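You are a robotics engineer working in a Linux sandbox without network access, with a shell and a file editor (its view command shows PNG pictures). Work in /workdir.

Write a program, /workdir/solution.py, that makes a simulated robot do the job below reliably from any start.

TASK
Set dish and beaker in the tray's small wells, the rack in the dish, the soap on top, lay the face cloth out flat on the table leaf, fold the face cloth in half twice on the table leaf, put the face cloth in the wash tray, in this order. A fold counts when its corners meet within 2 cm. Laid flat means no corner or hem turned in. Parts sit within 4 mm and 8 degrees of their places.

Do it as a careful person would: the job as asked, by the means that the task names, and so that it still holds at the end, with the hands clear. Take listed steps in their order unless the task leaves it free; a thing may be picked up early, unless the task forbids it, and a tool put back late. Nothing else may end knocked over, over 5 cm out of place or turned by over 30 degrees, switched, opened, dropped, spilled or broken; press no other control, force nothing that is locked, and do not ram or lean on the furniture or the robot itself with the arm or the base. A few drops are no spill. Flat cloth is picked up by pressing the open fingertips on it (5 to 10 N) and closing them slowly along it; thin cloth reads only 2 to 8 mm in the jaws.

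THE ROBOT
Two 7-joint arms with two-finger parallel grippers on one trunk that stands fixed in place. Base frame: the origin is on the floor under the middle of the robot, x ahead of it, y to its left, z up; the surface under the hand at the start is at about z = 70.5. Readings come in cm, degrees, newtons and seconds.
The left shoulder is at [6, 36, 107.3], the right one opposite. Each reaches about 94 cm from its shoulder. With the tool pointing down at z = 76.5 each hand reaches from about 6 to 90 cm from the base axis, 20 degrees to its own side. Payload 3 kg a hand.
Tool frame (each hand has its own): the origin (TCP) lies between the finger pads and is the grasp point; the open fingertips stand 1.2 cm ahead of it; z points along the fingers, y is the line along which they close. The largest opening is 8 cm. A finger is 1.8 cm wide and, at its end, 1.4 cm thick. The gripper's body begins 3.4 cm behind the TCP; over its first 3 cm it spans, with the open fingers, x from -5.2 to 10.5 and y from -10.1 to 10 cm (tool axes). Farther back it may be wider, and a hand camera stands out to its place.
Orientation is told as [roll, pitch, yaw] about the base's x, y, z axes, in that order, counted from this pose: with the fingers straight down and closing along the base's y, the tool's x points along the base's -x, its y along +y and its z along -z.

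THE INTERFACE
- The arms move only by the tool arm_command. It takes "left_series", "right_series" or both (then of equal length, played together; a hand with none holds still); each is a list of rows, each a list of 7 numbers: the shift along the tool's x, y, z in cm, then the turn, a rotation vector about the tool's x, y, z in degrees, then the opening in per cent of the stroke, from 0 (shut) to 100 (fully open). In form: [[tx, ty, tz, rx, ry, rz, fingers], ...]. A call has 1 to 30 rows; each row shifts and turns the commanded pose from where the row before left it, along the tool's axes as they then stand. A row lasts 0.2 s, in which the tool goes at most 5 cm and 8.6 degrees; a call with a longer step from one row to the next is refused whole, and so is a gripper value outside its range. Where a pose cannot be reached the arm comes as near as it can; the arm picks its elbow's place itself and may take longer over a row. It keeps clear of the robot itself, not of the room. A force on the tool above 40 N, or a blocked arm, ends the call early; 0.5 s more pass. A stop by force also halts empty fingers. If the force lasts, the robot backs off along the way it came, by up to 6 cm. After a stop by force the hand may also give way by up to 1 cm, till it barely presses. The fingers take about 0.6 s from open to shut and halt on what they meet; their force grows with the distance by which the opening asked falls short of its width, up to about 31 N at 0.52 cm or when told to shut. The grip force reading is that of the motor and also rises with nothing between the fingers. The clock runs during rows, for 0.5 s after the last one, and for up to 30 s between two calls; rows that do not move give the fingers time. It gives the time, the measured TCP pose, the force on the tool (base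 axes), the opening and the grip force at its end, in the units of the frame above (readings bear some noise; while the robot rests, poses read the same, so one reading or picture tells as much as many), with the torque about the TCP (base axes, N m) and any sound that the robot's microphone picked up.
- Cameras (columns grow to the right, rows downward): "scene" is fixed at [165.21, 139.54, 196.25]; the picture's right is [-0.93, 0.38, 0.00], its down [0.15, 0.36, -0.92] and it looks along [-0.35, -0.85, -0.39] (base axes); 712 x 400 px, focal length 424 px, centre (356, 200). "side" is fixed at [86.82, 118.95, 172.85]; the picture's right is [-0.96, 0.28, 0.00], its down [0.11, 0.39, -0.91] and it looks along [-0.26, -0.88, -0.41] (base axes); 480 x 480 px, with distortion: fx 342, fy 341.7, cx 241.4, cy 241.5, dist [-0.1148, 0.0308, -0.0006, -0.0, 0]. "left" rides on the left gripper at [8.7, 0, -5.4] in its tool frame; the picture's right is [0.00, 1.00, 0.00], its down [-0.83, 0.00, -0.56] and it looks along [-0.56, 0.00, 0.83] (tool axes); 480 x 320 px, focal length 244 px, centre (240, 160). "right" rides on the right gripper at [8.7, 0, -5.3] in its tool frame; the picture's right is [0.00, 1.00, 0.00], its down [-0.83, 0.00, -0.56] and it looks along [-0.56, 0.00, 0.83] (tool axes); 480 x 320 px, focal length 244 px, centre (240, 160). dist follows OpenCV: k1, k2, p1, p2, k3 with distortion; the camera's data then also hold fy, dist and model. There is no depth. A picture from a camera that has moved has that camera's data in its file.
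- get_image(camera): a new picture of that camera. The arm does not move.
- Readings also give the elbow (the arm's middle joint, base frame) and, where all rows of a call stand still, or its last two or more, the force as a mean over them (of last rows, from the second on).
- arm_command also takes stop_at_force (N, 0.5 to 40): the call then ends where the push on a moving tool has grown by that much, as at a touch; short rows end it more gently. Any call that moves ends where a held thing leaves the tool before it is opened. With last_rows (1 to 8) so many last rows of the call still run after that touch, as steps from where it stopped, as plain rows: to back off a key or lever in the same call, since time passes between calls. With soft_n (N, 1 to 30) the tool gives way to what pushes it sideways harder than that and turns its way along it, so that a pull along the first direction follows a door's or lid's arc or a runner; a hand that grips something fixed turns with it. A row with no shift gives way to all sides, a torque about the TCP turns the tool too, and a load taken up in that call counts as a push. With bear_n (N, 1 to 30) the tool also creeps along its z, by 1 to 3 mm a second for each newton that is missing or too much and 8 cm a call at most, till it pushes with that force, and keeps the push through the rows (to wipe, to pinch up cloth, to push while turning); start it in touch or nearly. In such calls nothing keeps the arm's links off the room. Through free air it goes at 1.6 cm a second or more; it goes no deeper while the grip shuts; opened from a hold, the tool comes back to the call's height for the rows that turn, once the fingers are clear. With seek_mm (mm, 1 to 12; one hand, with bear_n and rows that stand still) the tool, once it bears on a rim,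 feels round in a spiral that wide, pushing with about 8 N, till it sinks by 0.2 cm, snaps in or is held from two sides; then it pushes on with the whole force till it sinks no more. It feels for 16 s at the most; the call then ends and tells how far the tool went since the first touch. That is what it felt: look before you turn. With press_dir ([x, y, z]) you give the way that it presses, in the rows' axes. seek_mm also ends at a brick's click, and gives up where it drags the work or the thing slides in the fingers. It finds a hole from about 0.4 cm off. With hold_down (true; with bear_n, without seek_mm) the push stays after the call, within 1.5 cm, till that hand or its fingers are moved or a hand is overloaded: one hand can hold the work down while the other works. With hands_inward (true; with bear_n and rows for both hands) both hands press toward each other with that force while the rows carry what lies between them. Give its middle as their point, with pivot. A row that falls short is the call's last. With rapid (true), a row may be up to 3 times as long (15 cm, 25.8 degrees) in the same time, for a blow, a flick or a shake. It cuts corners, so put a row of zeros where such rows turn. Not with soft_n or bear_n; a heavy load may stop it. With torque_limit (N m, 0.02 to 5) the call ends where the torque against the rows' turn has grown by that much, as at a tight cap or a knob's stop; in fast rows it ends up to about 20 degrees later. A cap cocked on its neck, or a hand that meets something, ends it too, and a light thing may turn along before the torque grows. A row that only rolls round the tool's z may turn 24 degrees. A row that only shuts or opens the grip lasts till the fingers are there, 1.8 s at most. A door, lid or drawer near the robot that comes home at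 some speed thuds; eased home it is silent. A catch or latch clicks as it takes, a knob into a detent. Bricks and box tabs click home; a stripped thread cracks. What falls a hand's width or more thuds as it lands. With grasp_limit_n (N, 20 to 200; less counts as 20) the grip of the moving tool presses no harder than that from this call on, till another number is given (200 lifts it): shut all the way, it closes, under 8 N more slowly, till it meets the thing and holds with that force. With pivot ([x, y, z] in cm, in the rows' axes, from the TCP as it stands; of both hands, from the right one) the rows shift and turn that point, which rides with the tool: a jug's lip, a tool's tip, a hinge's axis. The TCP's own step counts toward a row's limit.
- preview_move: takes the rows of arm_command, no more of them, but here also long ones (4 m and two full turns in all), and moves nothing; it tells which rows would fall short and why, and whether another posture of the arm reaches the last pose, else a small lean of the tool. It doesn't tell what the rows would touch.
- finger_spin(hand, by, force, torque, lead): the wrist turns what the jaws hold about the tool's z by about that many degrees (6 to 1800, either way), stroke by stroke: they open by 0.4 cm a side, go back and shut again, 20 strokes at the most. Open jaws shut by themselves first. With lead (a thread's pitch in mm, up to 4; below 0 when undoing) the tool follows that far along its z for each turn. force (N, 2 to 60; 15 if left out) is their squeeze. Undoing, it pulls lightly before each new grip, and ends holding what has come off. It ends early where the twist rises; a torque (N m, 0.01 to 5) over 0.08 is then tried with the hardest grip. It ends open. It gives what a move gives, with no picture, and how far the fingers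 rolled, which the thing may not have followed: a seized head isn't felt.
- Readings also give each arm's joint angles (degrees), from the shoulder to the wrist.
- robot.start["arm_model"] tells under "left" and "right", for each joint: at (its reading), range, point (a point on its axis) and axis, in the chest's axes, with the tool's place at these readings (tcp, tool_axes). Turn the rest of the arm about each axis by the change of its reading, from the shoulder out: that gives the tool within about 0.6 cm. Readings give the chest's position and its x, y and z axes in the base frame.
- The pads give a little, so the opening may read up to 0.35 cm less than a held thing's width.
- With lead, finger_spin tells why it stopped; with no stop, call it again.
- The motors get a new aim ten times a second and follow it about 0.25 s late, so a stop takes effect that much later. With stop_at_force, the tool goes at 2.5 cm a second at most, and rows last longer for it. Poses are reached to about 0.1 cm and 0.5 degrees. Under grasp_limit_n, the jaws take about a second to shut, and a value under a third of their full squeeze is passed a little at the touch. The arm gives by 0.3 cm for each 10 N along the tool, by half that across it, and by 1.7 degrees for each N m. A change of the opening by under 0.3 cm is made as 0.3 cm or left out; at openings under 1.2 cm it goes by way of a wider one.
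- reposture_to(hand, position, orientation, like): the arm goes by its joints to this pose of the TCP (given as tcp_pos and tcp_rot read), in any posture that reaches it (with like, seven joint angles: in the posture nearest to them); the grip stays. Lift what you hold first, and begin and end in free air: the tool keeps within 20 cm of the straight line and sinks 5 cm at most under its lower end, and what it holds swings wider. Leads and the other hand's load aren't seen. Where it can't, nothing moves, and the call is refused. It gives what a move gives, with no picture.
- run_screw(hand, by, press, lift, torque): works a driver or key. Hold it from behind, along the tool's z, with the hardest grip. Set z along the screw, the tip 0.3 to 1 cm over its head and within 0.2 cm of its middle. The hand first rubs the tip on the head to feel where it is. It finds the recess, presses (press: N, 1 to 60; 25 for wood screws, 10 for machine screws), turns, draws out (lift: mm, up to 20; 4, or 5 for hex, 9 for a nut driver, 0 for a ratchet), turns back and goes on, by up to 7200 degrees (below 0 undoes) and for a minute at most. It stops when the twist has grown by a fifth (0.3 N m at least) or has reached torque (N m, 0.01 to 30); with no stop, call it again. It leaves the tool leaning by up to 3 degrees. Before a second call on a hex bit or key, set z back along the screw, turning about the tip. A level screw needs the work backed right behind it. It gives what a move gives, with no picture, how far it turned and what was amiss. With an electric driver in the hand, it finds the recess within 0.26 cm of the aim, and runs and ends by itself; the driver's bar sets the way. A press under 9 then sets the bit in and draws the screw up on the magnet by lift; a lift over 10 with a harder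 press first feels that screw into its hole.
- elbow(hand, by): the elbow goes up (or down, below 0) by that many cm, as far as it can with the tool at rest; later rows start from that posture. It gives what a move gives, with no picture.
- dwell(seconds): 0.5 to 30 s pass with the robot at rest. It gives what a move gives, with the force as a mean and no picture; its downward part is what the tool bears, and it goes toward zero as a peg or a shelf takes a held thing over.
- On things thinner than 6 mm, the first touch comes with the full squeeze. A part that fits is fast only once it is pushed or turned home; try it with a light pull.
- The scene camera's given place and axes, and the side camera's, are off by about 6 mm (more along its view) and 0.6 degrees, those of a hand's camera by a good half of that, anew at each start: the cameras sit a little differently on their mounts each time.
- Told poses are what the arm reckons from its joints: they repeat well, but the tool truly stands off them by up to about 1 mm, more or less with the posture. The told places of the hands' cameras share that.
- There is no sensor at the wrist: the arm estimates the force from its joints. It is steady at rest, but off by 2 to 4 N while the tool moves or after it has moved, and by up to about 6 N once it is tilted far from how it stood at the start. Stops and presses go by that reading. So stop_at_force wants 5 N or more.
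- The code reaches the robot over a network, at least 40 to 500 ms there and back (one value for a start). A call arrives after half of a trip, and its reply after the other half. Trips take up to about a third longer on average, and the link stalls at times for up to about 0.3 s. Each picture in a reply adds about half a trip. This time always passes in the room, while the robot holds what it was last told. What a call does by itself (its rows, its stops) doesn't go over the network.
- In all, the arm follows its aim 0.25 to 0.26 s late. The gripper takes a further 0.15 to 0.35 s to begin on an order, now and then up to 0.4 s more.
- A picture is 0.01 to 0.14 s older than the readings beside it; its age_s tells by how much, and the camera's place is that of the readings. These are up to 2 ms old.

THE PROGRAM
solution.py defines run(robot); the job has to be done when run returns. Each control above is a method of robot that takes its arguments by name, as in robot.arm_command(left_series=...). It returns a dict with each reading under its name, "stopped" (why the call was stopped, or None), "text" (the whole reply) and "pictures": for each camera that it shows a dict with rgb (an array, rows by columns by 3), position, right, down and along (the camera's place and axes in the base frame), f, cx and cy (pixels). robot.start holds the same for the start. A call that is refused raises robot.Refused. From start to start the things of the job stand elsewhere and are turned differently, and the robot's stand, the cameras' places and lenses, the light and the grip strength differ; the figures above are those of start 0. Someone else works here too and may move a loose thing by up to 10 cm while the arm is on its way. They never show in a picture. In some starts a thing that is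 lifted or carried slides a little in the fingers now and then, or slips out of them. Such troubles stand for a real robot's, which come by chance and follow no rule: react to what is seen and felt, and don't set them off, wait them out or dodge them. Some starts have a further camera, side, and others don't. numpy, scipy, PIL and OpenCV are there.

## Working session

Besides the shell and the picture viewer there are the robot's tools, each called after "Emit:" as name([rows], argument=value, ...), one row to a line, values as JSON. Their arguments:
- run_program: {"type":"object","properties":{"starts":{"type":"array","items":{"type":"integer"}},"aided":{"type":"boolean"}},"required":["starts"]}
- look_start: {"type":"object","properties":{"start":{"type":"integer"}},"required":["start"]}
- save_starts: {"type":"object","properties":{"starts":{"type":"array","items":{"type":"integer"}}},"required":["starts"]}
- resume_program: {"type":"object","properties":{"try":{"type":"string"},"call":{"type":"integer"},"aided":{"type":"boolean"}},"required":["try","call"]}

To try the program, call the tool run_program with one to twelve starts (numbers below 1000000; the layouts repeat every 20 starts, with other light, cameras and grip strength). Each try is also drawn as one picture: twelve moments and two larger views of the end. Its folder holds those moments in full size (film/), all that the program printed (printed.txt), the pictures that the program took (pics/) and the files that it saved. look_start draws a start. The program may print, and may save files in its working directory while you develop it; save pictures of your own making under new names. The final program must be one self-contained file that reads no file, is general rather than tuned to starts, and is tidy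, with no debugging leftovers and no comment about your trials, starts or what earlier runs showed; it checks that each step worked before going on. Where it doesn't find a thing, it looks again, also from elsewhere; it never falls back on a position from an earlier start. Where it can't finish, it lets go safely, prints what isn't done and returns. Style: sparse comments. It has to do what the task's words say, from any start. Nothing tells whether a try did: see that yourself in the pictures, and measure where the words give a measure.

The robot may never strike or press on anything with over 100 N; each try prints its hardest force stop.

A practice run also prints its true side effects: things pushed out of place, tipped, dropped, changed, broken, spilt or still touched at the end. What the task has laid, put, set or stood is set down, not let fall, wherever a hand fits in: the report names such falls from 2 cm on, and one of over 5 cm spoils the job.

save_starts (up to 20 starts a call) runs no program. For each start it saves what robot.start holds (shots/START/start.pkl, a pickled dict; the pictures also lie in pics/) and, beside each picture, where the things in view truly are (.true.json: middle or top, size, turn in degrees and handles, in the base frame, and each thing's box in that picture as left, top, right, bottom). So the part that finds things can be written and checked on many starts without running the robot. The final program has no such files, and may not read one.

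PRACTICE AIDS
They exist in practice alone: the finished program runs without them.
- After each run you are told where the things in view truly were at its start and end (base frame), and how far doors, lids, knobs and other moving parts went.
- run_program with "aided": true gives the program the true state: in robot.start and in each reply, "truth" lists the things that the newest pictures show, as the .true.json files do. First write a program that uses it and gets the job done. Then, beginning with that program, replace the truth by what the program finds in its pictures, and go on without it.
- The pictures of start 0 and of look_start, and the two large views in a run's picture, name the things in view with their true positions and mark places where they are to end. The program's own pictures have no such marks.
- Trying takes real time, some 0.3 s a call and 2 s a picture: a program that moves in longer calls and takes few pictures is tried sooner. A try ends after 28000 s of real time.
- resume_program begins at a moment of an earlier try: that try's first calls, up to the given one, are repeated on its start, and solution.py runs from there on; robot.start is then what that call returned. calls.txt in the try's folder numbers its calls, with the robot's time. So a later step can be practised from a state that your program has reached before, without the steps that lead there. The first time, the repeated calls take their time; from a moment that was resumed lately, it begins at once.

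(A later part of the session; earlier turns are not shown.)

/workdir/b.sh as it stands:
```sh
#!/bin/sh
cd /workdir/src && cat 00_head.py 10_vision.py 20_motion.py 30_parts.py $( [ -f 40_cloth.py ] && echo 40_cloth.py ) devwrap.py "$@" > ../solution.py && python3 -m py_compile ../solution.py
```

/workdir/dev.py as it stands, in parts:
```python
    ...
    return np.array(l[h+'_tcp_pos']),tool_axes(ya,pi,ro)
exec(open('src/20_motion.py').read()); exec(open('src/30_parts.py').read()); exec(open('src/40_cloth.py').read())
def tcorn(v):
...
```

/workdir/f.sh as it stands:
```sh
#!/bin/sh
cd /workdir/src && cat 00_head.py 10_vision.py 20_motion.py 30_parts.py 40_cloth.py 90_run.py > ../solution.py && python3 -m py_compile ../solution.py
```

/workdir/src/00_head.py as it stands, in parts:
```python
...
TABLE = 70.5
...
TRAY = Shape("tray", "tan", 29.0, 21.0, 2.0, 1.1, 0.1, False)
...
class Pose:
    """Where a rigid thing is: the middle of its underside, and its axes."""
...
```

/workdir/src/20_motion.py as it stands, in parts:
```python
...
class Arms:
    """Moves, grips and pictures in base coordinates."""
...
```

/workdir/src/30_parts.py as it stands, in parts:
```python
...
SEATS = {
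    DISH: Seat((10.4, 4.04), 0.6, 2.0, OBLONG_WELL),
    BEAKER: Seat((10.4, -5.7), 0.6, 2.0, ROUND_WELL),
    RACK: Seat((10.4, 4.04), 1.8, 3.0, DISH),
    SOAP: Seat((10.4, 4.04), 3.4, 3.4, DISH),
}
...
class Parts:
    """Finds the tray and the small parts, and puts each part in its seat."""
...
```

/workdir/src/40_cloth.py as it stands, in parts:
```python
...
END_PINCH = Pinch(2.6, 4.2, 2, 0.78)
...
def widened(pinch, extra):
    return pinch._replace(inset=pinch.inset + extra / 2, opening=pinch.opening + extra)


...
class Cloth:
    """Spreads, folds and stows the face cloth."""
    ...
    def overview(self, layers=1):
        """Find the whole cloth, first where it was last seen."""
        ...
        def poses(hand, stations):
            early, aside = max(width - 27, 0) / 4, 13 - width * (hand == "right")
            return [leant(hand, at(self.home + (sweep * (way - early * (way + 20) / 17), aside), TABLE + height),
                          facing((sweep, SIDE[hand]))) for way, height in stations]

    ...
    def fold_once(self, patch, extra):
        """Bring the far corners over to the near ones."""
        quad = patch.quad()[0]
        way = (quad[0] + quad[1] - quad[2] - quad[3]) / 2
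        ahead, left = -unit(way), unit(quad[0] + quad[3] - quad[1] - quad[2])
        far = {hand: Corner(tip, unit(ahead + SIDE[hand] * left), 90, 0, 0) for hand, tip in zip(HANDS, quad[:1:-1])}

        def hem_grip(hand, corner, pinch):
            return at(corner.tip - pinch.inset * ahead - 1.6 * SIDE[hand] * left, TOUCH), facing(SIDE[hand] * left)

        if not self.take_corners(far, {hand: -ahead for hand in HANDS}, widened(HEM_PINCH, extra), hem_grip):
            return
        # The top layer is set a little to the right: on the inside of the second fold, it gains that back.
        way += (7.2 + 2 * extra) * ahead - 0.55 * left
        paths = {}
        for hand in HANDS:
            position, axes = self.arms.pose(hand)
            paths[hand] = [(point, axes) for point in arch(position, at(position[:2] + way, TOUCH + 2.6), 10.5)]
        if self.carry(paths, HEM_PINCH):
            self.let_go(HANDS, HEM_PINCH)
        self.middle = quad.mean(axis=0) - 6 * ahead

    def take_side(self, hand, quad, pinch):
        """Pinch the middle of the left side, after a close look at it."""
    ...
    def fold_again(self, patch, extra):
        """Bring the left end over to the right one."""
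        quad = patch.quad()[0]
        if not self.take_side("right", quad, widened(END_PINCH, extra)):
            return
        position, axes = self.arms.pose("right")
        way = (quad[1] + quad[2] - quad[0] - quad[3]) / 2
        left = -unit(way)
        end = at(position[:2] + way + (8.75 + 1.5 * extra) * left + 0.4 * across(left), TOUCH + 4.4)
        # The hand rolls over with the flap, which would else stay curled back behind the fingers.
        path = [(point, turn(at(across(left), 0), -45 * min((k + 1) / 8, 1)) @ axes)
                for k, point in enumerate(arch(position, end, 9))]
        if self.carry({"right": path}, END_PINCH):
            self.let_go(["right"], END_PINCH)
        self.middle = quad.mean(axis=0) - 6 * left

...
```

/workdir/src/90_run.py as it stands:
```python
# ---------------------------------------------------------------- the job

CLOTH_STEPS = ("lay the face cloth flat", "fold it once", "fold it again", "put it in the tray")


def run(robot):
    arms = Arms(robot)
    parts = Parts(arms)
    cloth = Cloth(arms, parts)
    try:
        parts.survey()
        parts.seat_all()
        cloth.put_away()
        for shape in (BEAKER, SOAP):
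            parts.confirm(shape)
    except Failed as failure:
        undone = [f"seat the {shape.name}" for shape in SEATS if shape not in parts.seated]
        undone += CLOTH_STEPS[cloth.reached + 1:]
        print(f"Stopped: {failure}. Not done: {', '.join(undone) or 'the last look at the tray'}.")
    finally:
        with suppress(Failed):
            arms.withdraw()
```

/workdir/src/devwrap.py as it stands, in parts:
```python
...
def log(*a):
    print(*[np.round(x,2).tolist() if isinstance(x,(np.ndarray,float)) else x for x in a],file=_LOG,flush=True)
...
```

View /workdir/m1.png

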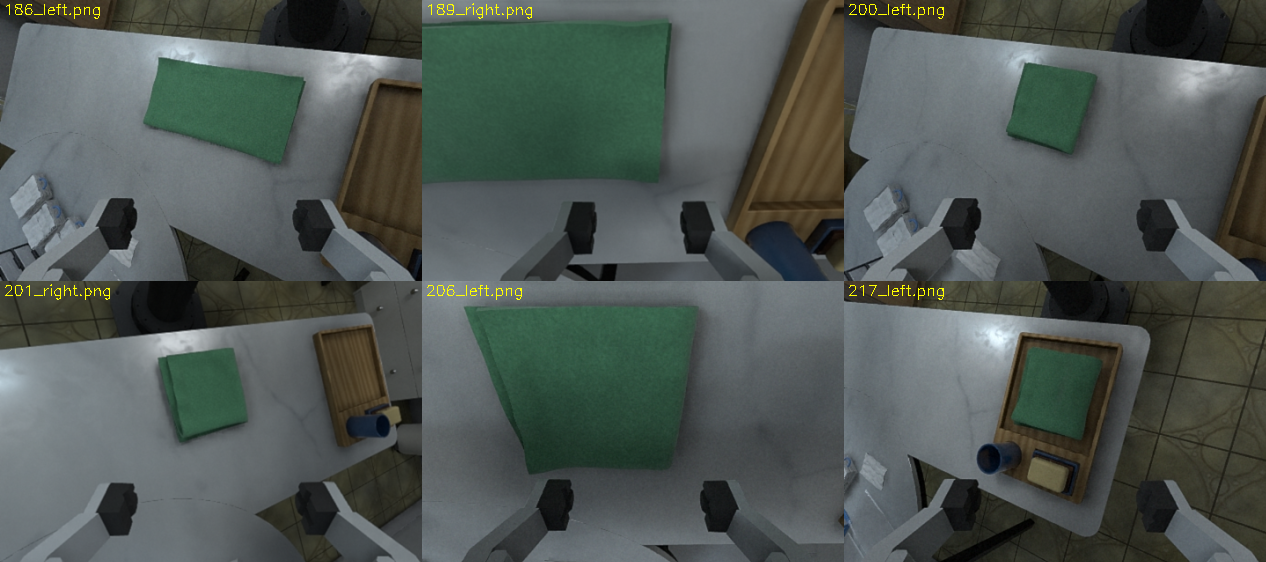

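```bash
cd /workdir; python3 - <<'E'
import glob,re,ast,numpy as np
for f in sorted(glob.glob('runs/047_*/log.txt')+glob.glob('runs/052_*/log.txt')):
    L=open(f).read().split('\n')
    for i,l in enumerate(L):
        if l.startswith('## take_side') and any(x.startswith('## fold_again') for x in L[i:i+8]) and not any(x.startswith('## stow') for x in L[i:i+8]):
            j=max(k for k in range(i) if L[k].startswith('## overview'))
            ov=L[j]; q=np.array(ast.literal_eval(re.search(r'area \d+ (\[\[.*?\]\])',ov).group(1)))
            T=np.array(ast.literal_eval(ov.split('TRUE')[1].strip())[0])
            left=T[np.argsort(-T[:,1])[:2]]; left=left[np.argsort(left[:,2])]
            g=[re.search(r"\('r', (\[.*?\]), \[.*?\], (\[.*?\]), ([\d.]+)\)",x).groups() for x in L[j:i] if 'pinch-grip' in x]
            nx=[x for x in L[i:i+22] if x.startswith('## overview')]
            st=re.search(r'ruck.*stage (\w+)',nx[0]).group(0) if nx else '?'
            p0=ast.literal_eval(g[0][0]); pe=ast.literal_eval(g[-1][0])
            mid=(q[0]+q[3])/2
            print(f[5:-8].replace('start',''),l.split()[2][0],'gap',g[-1][2],'n',len(g),'z',p0[2],pe[2],'fz',ast.literal_eval(g[-3][1])[2],ast.literal_eval(g[-2][1])[2],ast.literal_eval(g[-1][1])[2],'inset %.2f'%(mid[1]-p0[1]),'bot %.1f top %.1f'%(left[0,1]-p0[1],left[1,1]-p0[1]),'crease %.1f'%(q[3,1]-p0[1]),st)
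E
```

```text
047_61 F gap 0.77 n 3 z 72.43 72.48 fz 3.6 6.2 6.9 inset 2.64 bot 2.2 top 1.6 crease 3.0 ruck 0.0 stage 1
047_62 F gap 0.41 n 3 z 72.38 72.41 fz 6.6 7.1 6.5 inset 2.65 bot 2.7 top 2.2 crease 2.9 ruck 0.0 stage 1
047_76 F gap 0.61 n 3 z 72.43 72.42 fz 4.8 5.9 6.8 inset 2.78 bot 2.9 top 2.0 crease 2.9 ruck 0.0 stage 1
052_112 F gap 0.72 n 3 z 72.47 72.39 fz 4.1 6.5 7.4 inset 2.93 bot 2.9 top 2.3 crease 2.9 ruck 0.0 stage 1
052_112 F gap 0.73 n 3 z 72.52 72.42 fz 4.1 6.1 6.6 inset 2.97 bot 3.2 top 2.7 crease 3.0 ruck 0.0 stage 1
052_117 F gap 0.78 n 3 z 72.32 72.38 fz 5.4 5.6 9.6 inset 2.67 bot 2.7 top 2.1 crease 2.8 ruck 0.0 stage 1
052_119 F gap 0.75 n 3 z 72.35 72.4 fz 6.7 6.9 7.5 inset 2.77 bot 2.9 top 1.6 crease 2.9 ruck 0.0 stage 1
052_138 F gap 0.74 n 3 z 72.55 72.46 fz 4.2 5.4 8.6 inset 2.44 bot 2.6 top 1.9 crease 2.5 ruck 0.0 stage None
```

```bash
cd /workdir; cat > ep.py <<'E'
import glob,re,ast,sys,numpy as np
rows=[]
for f in sorted(sum([glob.glob('runs/%s_*/log.txt'%r) for r in sys.argv[1:]],[])):
    L=open(f).read().split('\n')
    for i,l in enumerate(L):
        if l.startswith('## take_side'):
            nxt=[x for x in L[i:] if x.startswith('## fold_again') or x.startswith('## stow')]
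            if not nxt or not nxt[0].startswith('## fold_again'): continue
            j=max(k for k in range(i) if L[k].startswith('## overview'))
            ov=L[j]; q=np.array(ast.literal_eval(re.search(r'area \d+ (\[\[.*?\]\])',ov).group(1)))
            T=np.array(ast.literal_eval(ov.split('TRUE')[1].strip())[0])
            left=T[np.argsort(-T[:,1])[:2]]; left=left[np.argsort(left[:,2])]
            g=[re.search(r"\('r', (\[.*?\]), \[.*?\], (\[.*?\]), ([\d.]+)\)",x).groups() for x in L[j:i] if 'pinch-grip' in x]
            if not g: continue
            nx=[x for x in L[i:] if x.startswith('## overview')]
            st=re.search(r'ruck.*stage (\w+)',nx[0]).group(0) if nx else '?'
            T2=np.array(ast.literal_eval(nx[0].split('TRUE')[1].strip())[0])[:,:2]; D=np.linalg.norm(T2[:,None]-T2,axis=2).max()
            p0=ast.literal_eval(g[0][0]); pe=ast.literal_eval(g[-1][0])
            mid=(q[0]+q[3])/2
            rows.append((float(g[-1][2]),f[5:-8].replace('start',''),l.split()[2][0],'open',g[0][2],'z %.2f %.2f'%(p0[2],pe[2]),'fz',*[ast.literal_eval(x[1])[2] for x in g],'inset %.2f'%(mid[1]-p0[1]),'bot %.1f top %.1f'%(left[0,1]-p0[1],left[1,1]-p0[1]),'cr %.1f'%(q[3,1]-p0[1]),'x%.0f'%p0[0],'D%.1f'%D,st))
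for r in sorted(rows): print(*r)
E
python3 ep.py 045 046 047 052
```

```text
Traceback (most recent call last):
  File "/workdir/ep.py", line 17, in <module>
    T2=np.array(ast.literal_eval(nx[0].split('TRUE')[1].strip())[0])[:,:2]; D=np.linalg.norm(T2[:,None]-T2,axis=2).max()
                                 ~~^^^
IndexError: list index out of range
```

```bash
cd /workdir; sed -i 's/^            st=re.search/            if not nx: continue\n            st=re.search/' ep.py; python3 ep.py 045 046 047 052
```

```text
0.41 047_62 F open 4.2 z 72.38 72.41 fz 6.6 7.1 6.5 inset 2.65 bot 2.7 top 2.2 cr 2.9 x43 D29.7 ruck 0.0 stage 1
0.61 047_76 F open 4.2 z 72.43 72.42 fz 4.8 5.9 6.8 inset 2.78 bot 2.9 top 2.0 cr 2.9 x44 D30.1 ruck 0.0 stage 1
0.72 046_59 T open 4.18 z 72.41 72.38 fz 6.3 7.3 7.2 inset 2.67 bot 2.9 top 2.5 cr 2.6 x59 D16.9 ruck 21.3 stage None
0.72 052_112 F open 4.2 z 72.47 72.39 fz 4.1 6.5 7.4 inset 2.93 bot 2.9 top 2.3 cr 2.9 x48 D29.9 ruck 0.0 stage 1
0.73 052_112 F open 4.5 z 72.52 72.42 fz 4.1 6.1 6.6 inset 2.97 bot 3.2 top 2.7 cr 3.0 x48 D29.9 ruck 0.0 stage 1
0.74 052_138 F open 4.18 z 72.55 72.46 fz 4.2 5.4 8.6 inset 2.44 bot 2.6 top 1.9 cr 2.5 x49 D29.8 ruck 0.0 stage None
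0.75 052_119 F open 4.15 z 72.35 72.40 fz 6.7 6.9 7.5 inset 2.77 bot 2.9 top 1.6 cr 2.9 x59 D30.1 ruck 0.0 stage 1
0.77 045_40 T open 4.18 z 72.42 72.40 fz 5.4 5.7 6.6 inset 2.45 bot 1.8 top 1.9 cr 2.8 x52 D18.8 ruck 19.1 stage None
0.77 047_61 F open 4.2 z 72.43 72.48 fz 3.6 6.2 6.9 inset 2.64 bot 2.2 top 1.6 cr 3.0 x53 D30.0 ruck 0.0 stage 1
0.78 052_117 F open 4.18 z 72.32 72.38 fz 5.4 5.6 9.6 inset 2.67 bot 2.7 top 2.1 cr 2.8 x44 D29.8 ruck 0.0 stage 1
0.79 047_62 T open 4.51 z 72.37 72.38 fz 5.3 7.0 6.6 inset 2.68 bot 2.9 top 2.6 cr 2.8 x44 D1.7 ruck 2.5 stage 2
0.79 047_72 T open 4.18 z 72.51 72.46 fz 3.1 7.4 7.0 7.1 inset 2.87 bot 2.7 top 2.0 cr 3.1 x48 D1.4 ruck 2.4 stage 2
0.8 045_41 T open 4.19 z 72.33 72.39 fz 6.2 7.8 8.1 inset 2.66 bot 2.5 top 1.5 cr 3.1 x53 D1.4 ruck 0.1 stage 2
0.8 045_43 T open 4.18 z 72.36 72.40 fz 6.8 6.0 7.9 inset 2.42 bot 2.4 top 1.9 cr 2.6 x52 D2.1 ruck 2.0 stage 2
0.81 045_47 T open 4.19 z 72.40 72.42 fz 6.4 7.5 7.1 inset 2.57 bot 2.6 top 2.2 cr 2.6 x53 D1.5 ruck 0.2 stage 2
0.81 046_58 T open 4.21 z 72.43 72.50 fz 5.3 7.7 7.5 inset 2.74 bot 2.7 top 2.1 cr 2.8 x49 D1.3 ruck 0.0 stage 2
0.81 046_63 T open 4.22 z 72.41 72.35 fz 5.9 6.6 7.6 inset 2.39 bot 2.4 top 1.6 cr 2.6 x54 D2.0 ruck 1.3 stage 2
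0.81 047_71 T open 4.19 z 72.52 72.44 fz 3.3 6.3 7.5 7.9 inset 2.73 bot 2.7 top 2.0 cr 2.7 x43 D1.2 ruck 0.0 stage 2
0.81 052_118 T open 4.17 z 72.33 72.39 fz 8.4 6.3 7.6 inset 2.44 bot 2.7 top 1.6 cr 2.6 x49 D1.0 ruck 0.0 stage 2
0.81 052_121 T open 4.15 z 72.50 72.50 fz 4.6 7.0 7.7 inset 2.54 bot 2.6 top 1.9 cr 2.6 x53 D1.3 ruck 1.0 stage 2
0.82 045_50 T open 4.19 z 72.40 72.45 fz 5.5 5.8 8.6 inset 2.70 bot 2.5 top 2.2 cr 3.0 x39 D1.8 ruck 0.0 stage 2
0.82 046_55 T open 4.16 z 72.36 72.36 fz 6.2 7.7 6.6 inset 2.74 bot 2.7 top 2.0 cr 2.8 x38 D1.4 ruck 0.2 stage 2
0.82 047_75 T open 4.18 z 72.41 72.40 fz 5.6 5.6 6.9 inset 2.58 bot 2.6 top 2.2 cr 2.8 x39 D1.8 ruck 1.6 stage 2
0.82 052_138 T open 4.18 z 72.60 72.38 fz 2.6 6.2 7.0 6.7 inset 2.51 bot 2.6 top 1.5 cr 2.6 x48 D1.1 ruck 0.0 stage 2
0.83 045_42 T open 4.18 z 72.39 72.47 fz 6.5 7.9 7.3 inset 2.52 bot 2.7 top 2.3 cr 2.6 x44 D1.4 ruck 0.6 stage 2
0.83 046_65 T open 4.16 z 72.36 72.40 fz 6.6 7.2 6.9 inset 2.59 bot 2.5 top 2.2 cr 2.6 x49 D1.4 ruck 0.6 stage 2
0.83 047_74 T open 4.16 z 72.31 72.37 fz 6.9 5.3 1.6 6.0 inset 2.57 bot 2.8 top 1.9 cr 2.6 x39 D0.9 ruck 0.4 stage 2
0.83 052_114 T open 4.16 z 72.44 72.38 fz 4.0 7.6 6.4 inset 2.74 bot 3.0 top 1.7 cr 2.7 x39 D1.4 ruck 0.0 stage 2
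0.84 045_46 T open 4.2 z 72.43 72.42 fz 5.8 7.0 7.2 inset 2.61 bot 2.7 top 2.1 cr 2.6 x54 D1.4 ruck 0.8 stage 2
0.84 046_54 T open 4.18 z 72.43 72.23 fz 3.0 7.3 6.7 7.6 inset 2.73 bot 2.8 top 1.8 cr 2.7 x39 D1.6 ruck 0.2 stage 2
0.84 047_61 T open 4.51 z 72.49 72.53 fz 3.7 6.5 7.1 inset 2.85 bot 2.9 top 2.3 cr 3.2 x54 D1.6 ruck 2.2 stage 2
0.84 047_69 T open 4.14 z 72.49 72.36 fz 3.7 7.0 7.0 inset 2.81 bot 3.1 top 1.7 cr 2.7 x54 D1.1 ruck 0.0 stage 2
0.84 052_113 T open 4.2 z 72.43 72.48 fz 4.4 7.1 7.7 inset 2.74 bot 2.6 top 1.9 cr 3.1 x38 D1.8 ruck 0.7 stage 2
0.84 052_133 T open 4.16 z 72.44 72.33 fz 5.0 5.3 6.0 inset 2.60 bot 2.6 top 1.8 cr 2.7 x39 D1.3 ruck 0.3 stage 2
0.85 047_76 T open 4.5 z 72.44 72.37 fz 5.4 6.4 7.2 inset 2.96 bot 3.4 top 2.7 cr 3.1 x44 D8.8 ruck 20.2 stage None
0.85 052_112 T open 4.19 z 72.56 72.46 fz 2.9 6.6 5.5 7.1 inset 2.83 bot 3.0 top 2.0 cr 2.7 x49 D0.9 ruck 0.0 stage 2
0.85 052_112 T open 4.79 z 72.59 72.42 fz 3.1 7.1 6.0 6.6 inset 3.25 bot 3.8 top 3.5 cr 3.2 x48 D1.9 ruck 3.9 stage None
0.85 052_117 T open 4.14 z 72.34 72.37 fz 6.8 7.8 7.3 inset 2.72 bot 2.8 top 2.2 cr 2.7 x44 D1.8 ruck 5.6 stage None
0.85 052_117 T open 4.48 z 72.29 72.33 fz 5.5 4.4 7.5 inset 2.92 bot 3.3 top 2.9 cr 3.0 x44 D1.7 ruck 3.9 stage None
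0.86 045_45 T open 4.17 z 72.40 72.44 fz 5.2 6.9 7.7 inset 2.57 bot 2.7 top 1.7 cr 2.7 x48 D2.0 ruck 0.4 stage 2
0.86 045_52 T open 4.21 z 72.54 72.47 fz 3.4 7.3 7.8 7.0 inset 2.60 bot 2.7 top 2.1 cr 2.6 x49 D1.4 ruck 0.8 stage 2
0.86 047_66 T open 4.18 z 72.42 72.45 fz 4.8 5.8 7.3 inset 2.47 bot 2.4 top 1.6 cr 2.7 x53 D1.2 ruck 0.2 stage 2
0.86 052_124 T open 4.2 z 72.47 72.36 fz 3.5 6.4 8.1 7.4 inset 2.74 bot 2.7 top 1.8 cr 2.9 x48 D1.2 ruck 0.3 stage 2
0.87 046_57 T open 4.19 z 72.59 72.48 fz 4.2 6.8 6.7 inset 2.72 bot 2.8 top 2.2 cr 2.7 x43 D1.5 ruck 2.0 stage 2
0.87 046_73 T open 4.15 z 72.37 72.41 fz 5.2 7.2 7.0 inset 2.54 bot 2.8 top 2.1 cr 2.5 x39 D1.6 ruck 0.2 stage 2
0.87 052_116 T open 4.14 z 72.60 72.38 fz 2.5 6.4 7.9 5.9 inset 2.46 bot 2.5 top 1.5 cr 2.7 x43 D0.9 ruck 0.0 stage 2
0.88 052_119 T open 4.49 z 72.43 72.38 fz 5.6 6.0 7.9 inset 3.11 bot 3.7 top 2.6 cr 3.3 x59 D1.6 ruck 0.0 stage 2
0.89 052_115 T open 4.22 z 72.29 72.32 fz 7.1 6.7 7.0 inset 2.56 bot 2.7 top 1.8 cr 2.5 x38 D1.1 ruck 0.0 stage 2
0.9 045_49 T open 4.17 z 72.38 72.42 fz 4.9 6.2 5.2 inset 2.54 bot 2.7 top 2.2 cr 2.5 x54 D1.3 ruck 1.3 stage 2
0.9 046_64 T open 4.17 z 72.34 72.35 fz 6.4 7.9 7.7 inset 2.69 bot 2.6 top 1.9 cr 3.0 x49 D1.3 ruck 0.7 stage 2
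0.9 047_67 T open 4.19 z 72.43 72.43 fz 3.9 6.4 6.7 inset 2.44 bot 2.7 top 1.9 cr 2.4 x53 D1.1 ruck 0.0 stage 2
0.9 047_80 T open 4.21 z 72.43 72.33 fz 4.6 6.3 7.6 inset 2.60 bot 2.7 top 1.7 cr 2.8 x54 D1.2 ruck 0.1 stage 2
0.91 045_48 T open 4.21 z 72.42 72.38 fz 4.6 5.3 6.9 inset 2.76 bot 3.0 top 2.5 cr 2.7 x53 D3.2 ruck 3.7 stage None
0.92 047_70 T open 4.2 z 72.34 72.30 fz 6.5 6.9 6.5 inset 2.65 bot 2.8 top 1.8 cr 2.7 x39 D1.3 ruck 0.4 stage 2
```

```bash
cd /workdir; python3 - <<'E'
import glob,re,ast,numpy as np
R=[]
for f in sorted(glob.glob('runs/047_*/log.txt')+glob.glob('runs/052_*/log.txt')):
    O=[l for l in open(f) if l.startswith('## overview')]
    T=lambda l:np.array(ast.literal_eval(l.split('TRUE')[1].strip())[0])
    for k,l in enumerate(O[:-1]):
        if 'stage 0' in l and 'stage 1' in O[k+1]:
            c0=T(l)[:,:2]; m=c0.mean(0); idx=sorted(range(4),key=lambda k:(np.degrees(np.arctan2(*(c0[k]-m)[1::-1]))-90)%360)
            c=T(O[k+1])[idx][:,:2]; a,b=c[3]-c[0],c[2]-c[1]
            fin=[x for x in O[k+2:k+5] if 'stage 3' in x]
            e=T(fin[0])[idx][:,:2] if fin else None
            D=np.linalg.norm(e[:,None]-e,axis=2).max() if fin else np.nan
            R.append((a[1],f[5:-8],a.round(1),b.round(1),round(max(np.hypot(*a),np.hypot(*b)),1),round(D,1),None if e is None else (e-e[1]).round(1)[[2,3,0]].tolist()))
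for r in sorted(R,key=lambda r:r[0]): print(*r[1:])
E
```

```text
047_start69 [-0.8 -1.4] [ 0.3 -0.9] 1.6 0.9 [[0.2, -0.6], [0.3, -0.8], [0.6, 0.0]]
052_start114 [-0.2 -1.3] [ 0.8 -0.7] 1.3 1.0 [[0.7, -0.5], [0.7, -0.7], [0.5, 0.1]]
052_start119 [ 0.1 -1.3] [ 0.8 -0.6] 1.3 1.3 [[0.7, -0.1], [0.5, -0.9], [-0.4, 0.0]]
052_start118 [-0.9 -1.1] [ 0.3 -0.9] 1.4 1.1 [[0.1, -0.7], [-0.1, -0.8], [0.3, 0.2]]
052_start138 [-0.8 -1.1] [ 0.2 -0.4] 1.4 1.0 [[0.0, 0.1], [0.1, 0.0], [-0.1, 1.0]]
047_start70 [-0.1 -1. ] [ 0.8 -0.7] 1.1 1.1 [[0.6, -0.3], [0.6, -0.6], [0.3, 0.5]]
047_start80 [-0.3 -1. ] [ 0.7 -0.6] 1.0 1.1 [[0.6, -0.3], [0.6, -0.6], [0.4, 0.5]]
052_start112 [-0.5 -1. ] [ 0.4 -0.8] 1.1 1.2 [[0.4, -0.4], [-0.1, -0.4], [-0.2, 0.6]]
052_start116 [-0.8 -1. ] [ 0.4 -0.7] 1.3 0.9 [[0.1, -0.5], [-0.1, -0.6], [0.2, 0.3]]
047_start76 [-0.8 -0.9] [ 0.5 -0.7] 1.2 nan None
052_start115 [-0.7 -0.9] [ 0.2 -0.6] 1.1 1.1 [[0.1, -0.3], [0.1, -0.7], [0.3, 0.4]]
052_start124 [-0.8 -0.9] [ 0.6 -0.5] 1.2 1.1 [[0.2, -0.4], [0.1, -0.8], [0.3, 0.3]]
047_start74 [-0.8 -0.9] [ 0.3 -0.7] 1.2 1.1 [[0.2, -0.3], [0.3, -0.7], [0.2, 0.4]]
047_start66 [-0.7 -0.8] [ 0.4 -0.5] 1.1 1.2 [[0.1, -0.2], [-0.1, -0.4], [0.0, 0.8]]
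052_start133 [-0.3 -0.8] [ 0.5 -0.3] 0.9 1.2 [[0.5, -0.1], [0.7, -0.6], [0.3, 0.5]]
047_start67 [-0.8 -0.8] [ 0.2 -0.5] 1.1 1.1 [[0.0, -0.4], [0.0, -0.8], [0.2, 0.3]]
047_start72 [-0.6 -0.7] [ 0.1 -0.6] 0.9 1.3 [[-0.2, -0.2], [-0.3, -0.7], [-0.1, 0.6]]
052_start113 [-1.4 -0.7] [ 0.4 -0.4] 1.6 1.4 [[0.2, -0.4], [0.2, -1.0], [0.8, 0.3]]
052_start138 [-0.5 -0.7] [ 0.  -0.3] 0.9 nan None
047_start71 [-0.5 -0.7] [ 0.  -0.5] 0.9 1.1 [[-0.3, -0.2], [-0.4, -0.6], [-0.2, 0.5]]
052_start121 [-0.8 -0.7] [ 0.5 -0.5] 1.1 1.3 [[0.2, -0.3], [-0.2, -0.6], [-0.1, 0.7]]
052_start117 [-0.4 -0.6] [-0.1 -0.4] 0.7 nan None
047_start61 [-0.7 -0.6] [-0.2 -0.6] 0.9 1.5 [[-0.7, 0.2], [-0.8, -0.2], [-0.8, 1.3]]
052_start112 [-0.6 -0.6] [ 0.1 -0.4] 0.8 nan None
052_start117 [-0.2 -0.6] [ 0.  -0.2] 0.6 nan None
047_start62 [-0.7 -0.5] [ 0.3 -0.3] 0.9 1.6 [[0.0, -0.2], [-0.4, -0.7], [-0.4, 0.9]]
047_start75 [-0.6 -0.4] [ 0.2 -0.5] 0.7 2.0 [[0.0, -0.3], [-0.9, -1.8], [-0.7, -0.3]]
```

```bash
cd /workdir; python3 - <<'E'
p='src/40_cloth.py'
s=open(p).read()
for old,new in (("way += (7.2 + 2 * extra) * ahead - 0.55 * left","way += (7.3 + 2 * extra) * ahead - 0.7 * left"),
 ('self.take_side("right", quad, widened(END_PINCH, extra))','self.take_side("right", quad, END_PINCH)'),
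 ("(8.75 + 1.5 * extra) * left","(8.75 + extra) * left")):
    assert old in s; s=s.replace(old,new)
open(p,'w').write(s)
E
cat > src/e25.py <<'E'
def run(robot):
    arms=Arms(robot); arms.truth=[]
    arms.easy={'left':[6.4, 6.1, 4.8, 128.3, -0.7, 45.7, 11.7],'right':[10.7, 10.9, 4.4, 111.3, -1.0, 57.8, 15.6]}
    parts=Parts(arms); parts.poses[TRAY]=Pose((44.5,16.5,TABLE),0.); parts.leaf_x=45.5; parts.seated=set(SEATS)
    cl=Cloth(arms,parts); cl.middle=cl.home; cl.crease_side=1
    cl.overview()
E
./b.sh 90_run.py clog.py w1.py; timeout 500 python3 mock.py | tail -8; ./b.sh clog.py e25.py
```

```text
55.5 26.5 pull lay fold_o fold_a stow [30.3 69. ] 208 []
55.5 26.5 pull lay fold_o fold_a stow [30.3 69. ] 200 []
45.5 16.5 shake_ pull lay fold_o fold_a stow [23.3 68.1] 230 []
45.5 16.5 shake_ pull lay fold_o fold_a stow [23.3 68.1] 231 []
45.5 36.5 shake_ pull lay fold_o fold_a stow [25.4 64. ] 227 []
45.5 36.5 shake_ pull lay fold_o fold_a stow [25.4 64. ] 228 []
65.5 31.5 shake_ pull lay fold_o fold_a stow [31.7 72.3] 230 [('travel', 'reach', 'left')]
65.5 31.5 shake_ pull lay fold_o fold_a stow [31.7 71.1] 225 [('travel', 'reach', 'left')]
```

Emit:
resume_program(try="053_start215", call=320, aided=true)

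```text
start 215: the program ran to its end; ended at 629 s after 10 calls; force stops 0; side effects: none; picture: runs/056_start215/film.png
truly, at the start (base frame, cm): soap dish middle [58.6, -0.4, 71.7], turned -90.0 degrees; soap rack middle [51.9, -11.9, 71.3], turned -145.0 degrees; bar of soap middle [46.8, -29.6, 71.6], turned -32.0 degrees; beaker middle [49.5, 0.1, 74.5], turned -99.0 degrees; face cloth middle [38.1, -7.1, 72.3], its own corners [[34.3, 2.1, 70.8], [29.9, -9.1, 71.0], [42.4, -21.5, 70.8], [42.7, 5.2, 73.5]], 38% lying open; table leaf top [45.5, -29.5, 70.5], turned -90.0 degrees; wash tray top [40.5, 16.5, 71.1], turned -90.0 degrees; cotton wipe middle [74.0, -33.3, 70.7], its own corners [[69.9, -38.3, 70.6], [76.4, -39.0, 70.8], [78.0, -28.3, 70.6], [71.5, -27.6, 70.7]], 100% lying open; wash tray middle [44.5, 16.5, 71.5], turned -90.0 degrees; cotton wipe middle [77.6, -45.3, 72.6], its own corners [[78.0, -49.6, 72.4], [81.3, -43.8, 72.4], [81.4, -43.5, 72.6], [78.2, -49.3, 72.7]], 57% lying open; cotton wipe middle [77.2, -45.1, 72.1], its own corners [[76.7, -40.9, 72.1], [73.5, -46.7, 72.0], [73.4, -46.9, 72.2], [76.6, -41.1, 72.4]], 57% lying open; cotton wipe middle [77.5, -45.4, 71.5], its own corners [[78.1, -49.6, 71.4], [81.2, -43.8, 71.3], [81.3, -43.6, 71.6], [78.2, -49.4, 71.6]], 57% lying open; cotton wipe middle [77.2, -45.2, 71.0], its own corners [[76.7, -41.0, 70.9], [73.5, -46.8, 70.8], [73.4, -47.0, 71.1], [76.6, -41.2, 71.1]], 57% lying open; small drawer middle [79.2, -46.2, 71.9], turned -119.0 degrees; cotton wipe middle [82.4, -48.1, 73.2], its own corners [[83.0, -52.3, 73.4], [86.1, -46.5, 73.0], [86.2, -46.2, 73.3], [83.1, -52.1, 73.6]], 58% lying open; cotton wipe middle [76.9, -54.8, 73.1],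 its own corners [[76.9, -59.1, 72.9], [80.7, -53.7, 72.9], [80.9, -53.5, 73.2], [77.1, -58.9, 73.2]], 57% lying open
truly, at the end (base frame, cm): soap dish middle [54.9, 20.5, 72.3], turned -90.0 degrees; soap rack middle [54.9, 20.4, 73.1], turned -90.0 degrees; bar of soap middle [54.9, 20.5, 75.0], turned -90.0 degrees; beaker middle [54.9, 10.7, 75.1], turned -101.0 degrees; face cloth middle [49.4, -19.2, 71.7], its own corners [[40.3, -7.0, 71.5], [55.1, -17.2, 70.8], [58.5, -27.5, 71.4], [31.6, -19.0, 72.9]], 47% lying open; table leaf top [45.5, -29.5, 70.5], turned -90.0 degrees; wash tray top [40.5, 16.5, 71.1], turned -90.0 degrees; cotton wipe middle [74.0, -33.3, 70.7], its own corners [[69.9, -38.3, 70.6], [76.4, -39.0, 70.8], [78.0, -28.3, 70.6], [71.5, -27.6, 70.7]], 100% lying open; wash tray middle [44.5, 16.5, 71.5], turned -90.0 degrees; cotton wipe middle [77.6, -45.3, 72.6], its own corners [[78.0, -49.6, 72.4], [81.3, -43.8, 72.4], [81.4, -43.5, 72.6], [78.2, -49.3, 72.7]], 57% lying open; small drawer middle [79.2, -46.2, 71.9], turned -119.0 degrees; cotton wipe middle [76.9, -54.8, 73.1], its own corners [[76.9, -59.1, 72.9], [80.7, -53.7, 72.9], [80.9, -53.5, 73.2], [77.1, -58.9, 73.2]], 57% lying open; cotton wipe middle [76.6, -54.6, 72.6], its own corners [[76.6, -50.4, 72.6], [72.7, -55.7, 72.4], [72.6, -56.0, 72.7], [76.5, -50.6, 72.9]], 58% lying open; cotton wipe middle [82.4, -48.1, 73.2], its own corners [[83.0, -52.3, 73.4], [86.1, -46.5, 73.0], [86.2, -46.2, 73.3], [83.1, -52.1, 73.6]], 58% lying open; cotton wipe middle [76.9, -54.9, 72.0], its own corners [[76.9, -59.1, 71.8], [80.8, -53.8, 71.8], [80.9, -53.6, 72.1], [77.0, -58.9, 72.1]], 57% lying open; cotton wipe middle [76.6, -54.7, 71.5], its own corners [[76.6, -50.4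, 71.4], [72.7, -55.8, 71.3], [72.6, -56.0, 71.6], [76.4, -50.7, 71.7]], 58% lying open
```

```bash
cd /workdir; cut -c1-330 runs/056_start215/log.txt; ./f.sh; cp solution.py src/sol_057.txt; awk 'length>120' solution.py | head
```

```text
  t612 travel-move 30  ('l', [56.31, -22.8, 81.38], [-0.2, 16.9, 164.6], [0.6, -0.2, -1.3], 8.0) ('r', [36.31, -20.99, 78.53], [-0.1, -0.2, 28.5], [1.8, -2.1, 0.7], 7.96)  left hand out of reach, approached as far as the arm can: row 1 (row 1: the arm would meet the other arm; short by 1.0 cm and 0.0 degrees) right hand out of r
  t614 shift-move 4  ('r', [32.3, -23.94, 80.6], [0.6, 7.8, 28.6], [0.3, 0.3, 2.6], 7.96) 
  t615 shift-move 4  ('l', [59.89, -19.21, 83.39], [-0.1, 16.9, 164.6], [1.2, -0.6, 0.3], 8.0) 
  t617 reach-move 6  ('r', [41.92, -23.99, 98.47], [0.6, 7.8, 28.6], [0.4, -1.6, 1.6], 7.96) 
  t622 reach-move 5  ('l', [59.91, -19.26, 98.53], [-0.2, 16.9, 164.7], [1.3, -0.3, -0.9], 8.0) 
  t628 travel-move 14  ('l', [53.01, -4.47, 100.51], [-25.9, 34.1, -0.5], [-1.6, 2.1, 0.8], 8.0) ('r', [53.27, -32.67, 100.44], [26.1, 34.3, 0.1], [0.5, -0.7, 1.1], 7.96) 
look 0 left overview-views_of 
look 1 right overview-views_of 
## overview n1 area 405 [[34.9, -6.5], [33.2, -23.0], [63.7, -26.3], [61.4, -11.7]] [16.6, 30.7, 14.8, 27.0] misfit 5.2 ruck 24.3 stage None TRUE ([[40.3, -7.0, 71.5], [55.1, -17.2, 70.8], [58.5, -27.5, 71.4], [31.6, -19.0, 72.9]], 0.47)
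```

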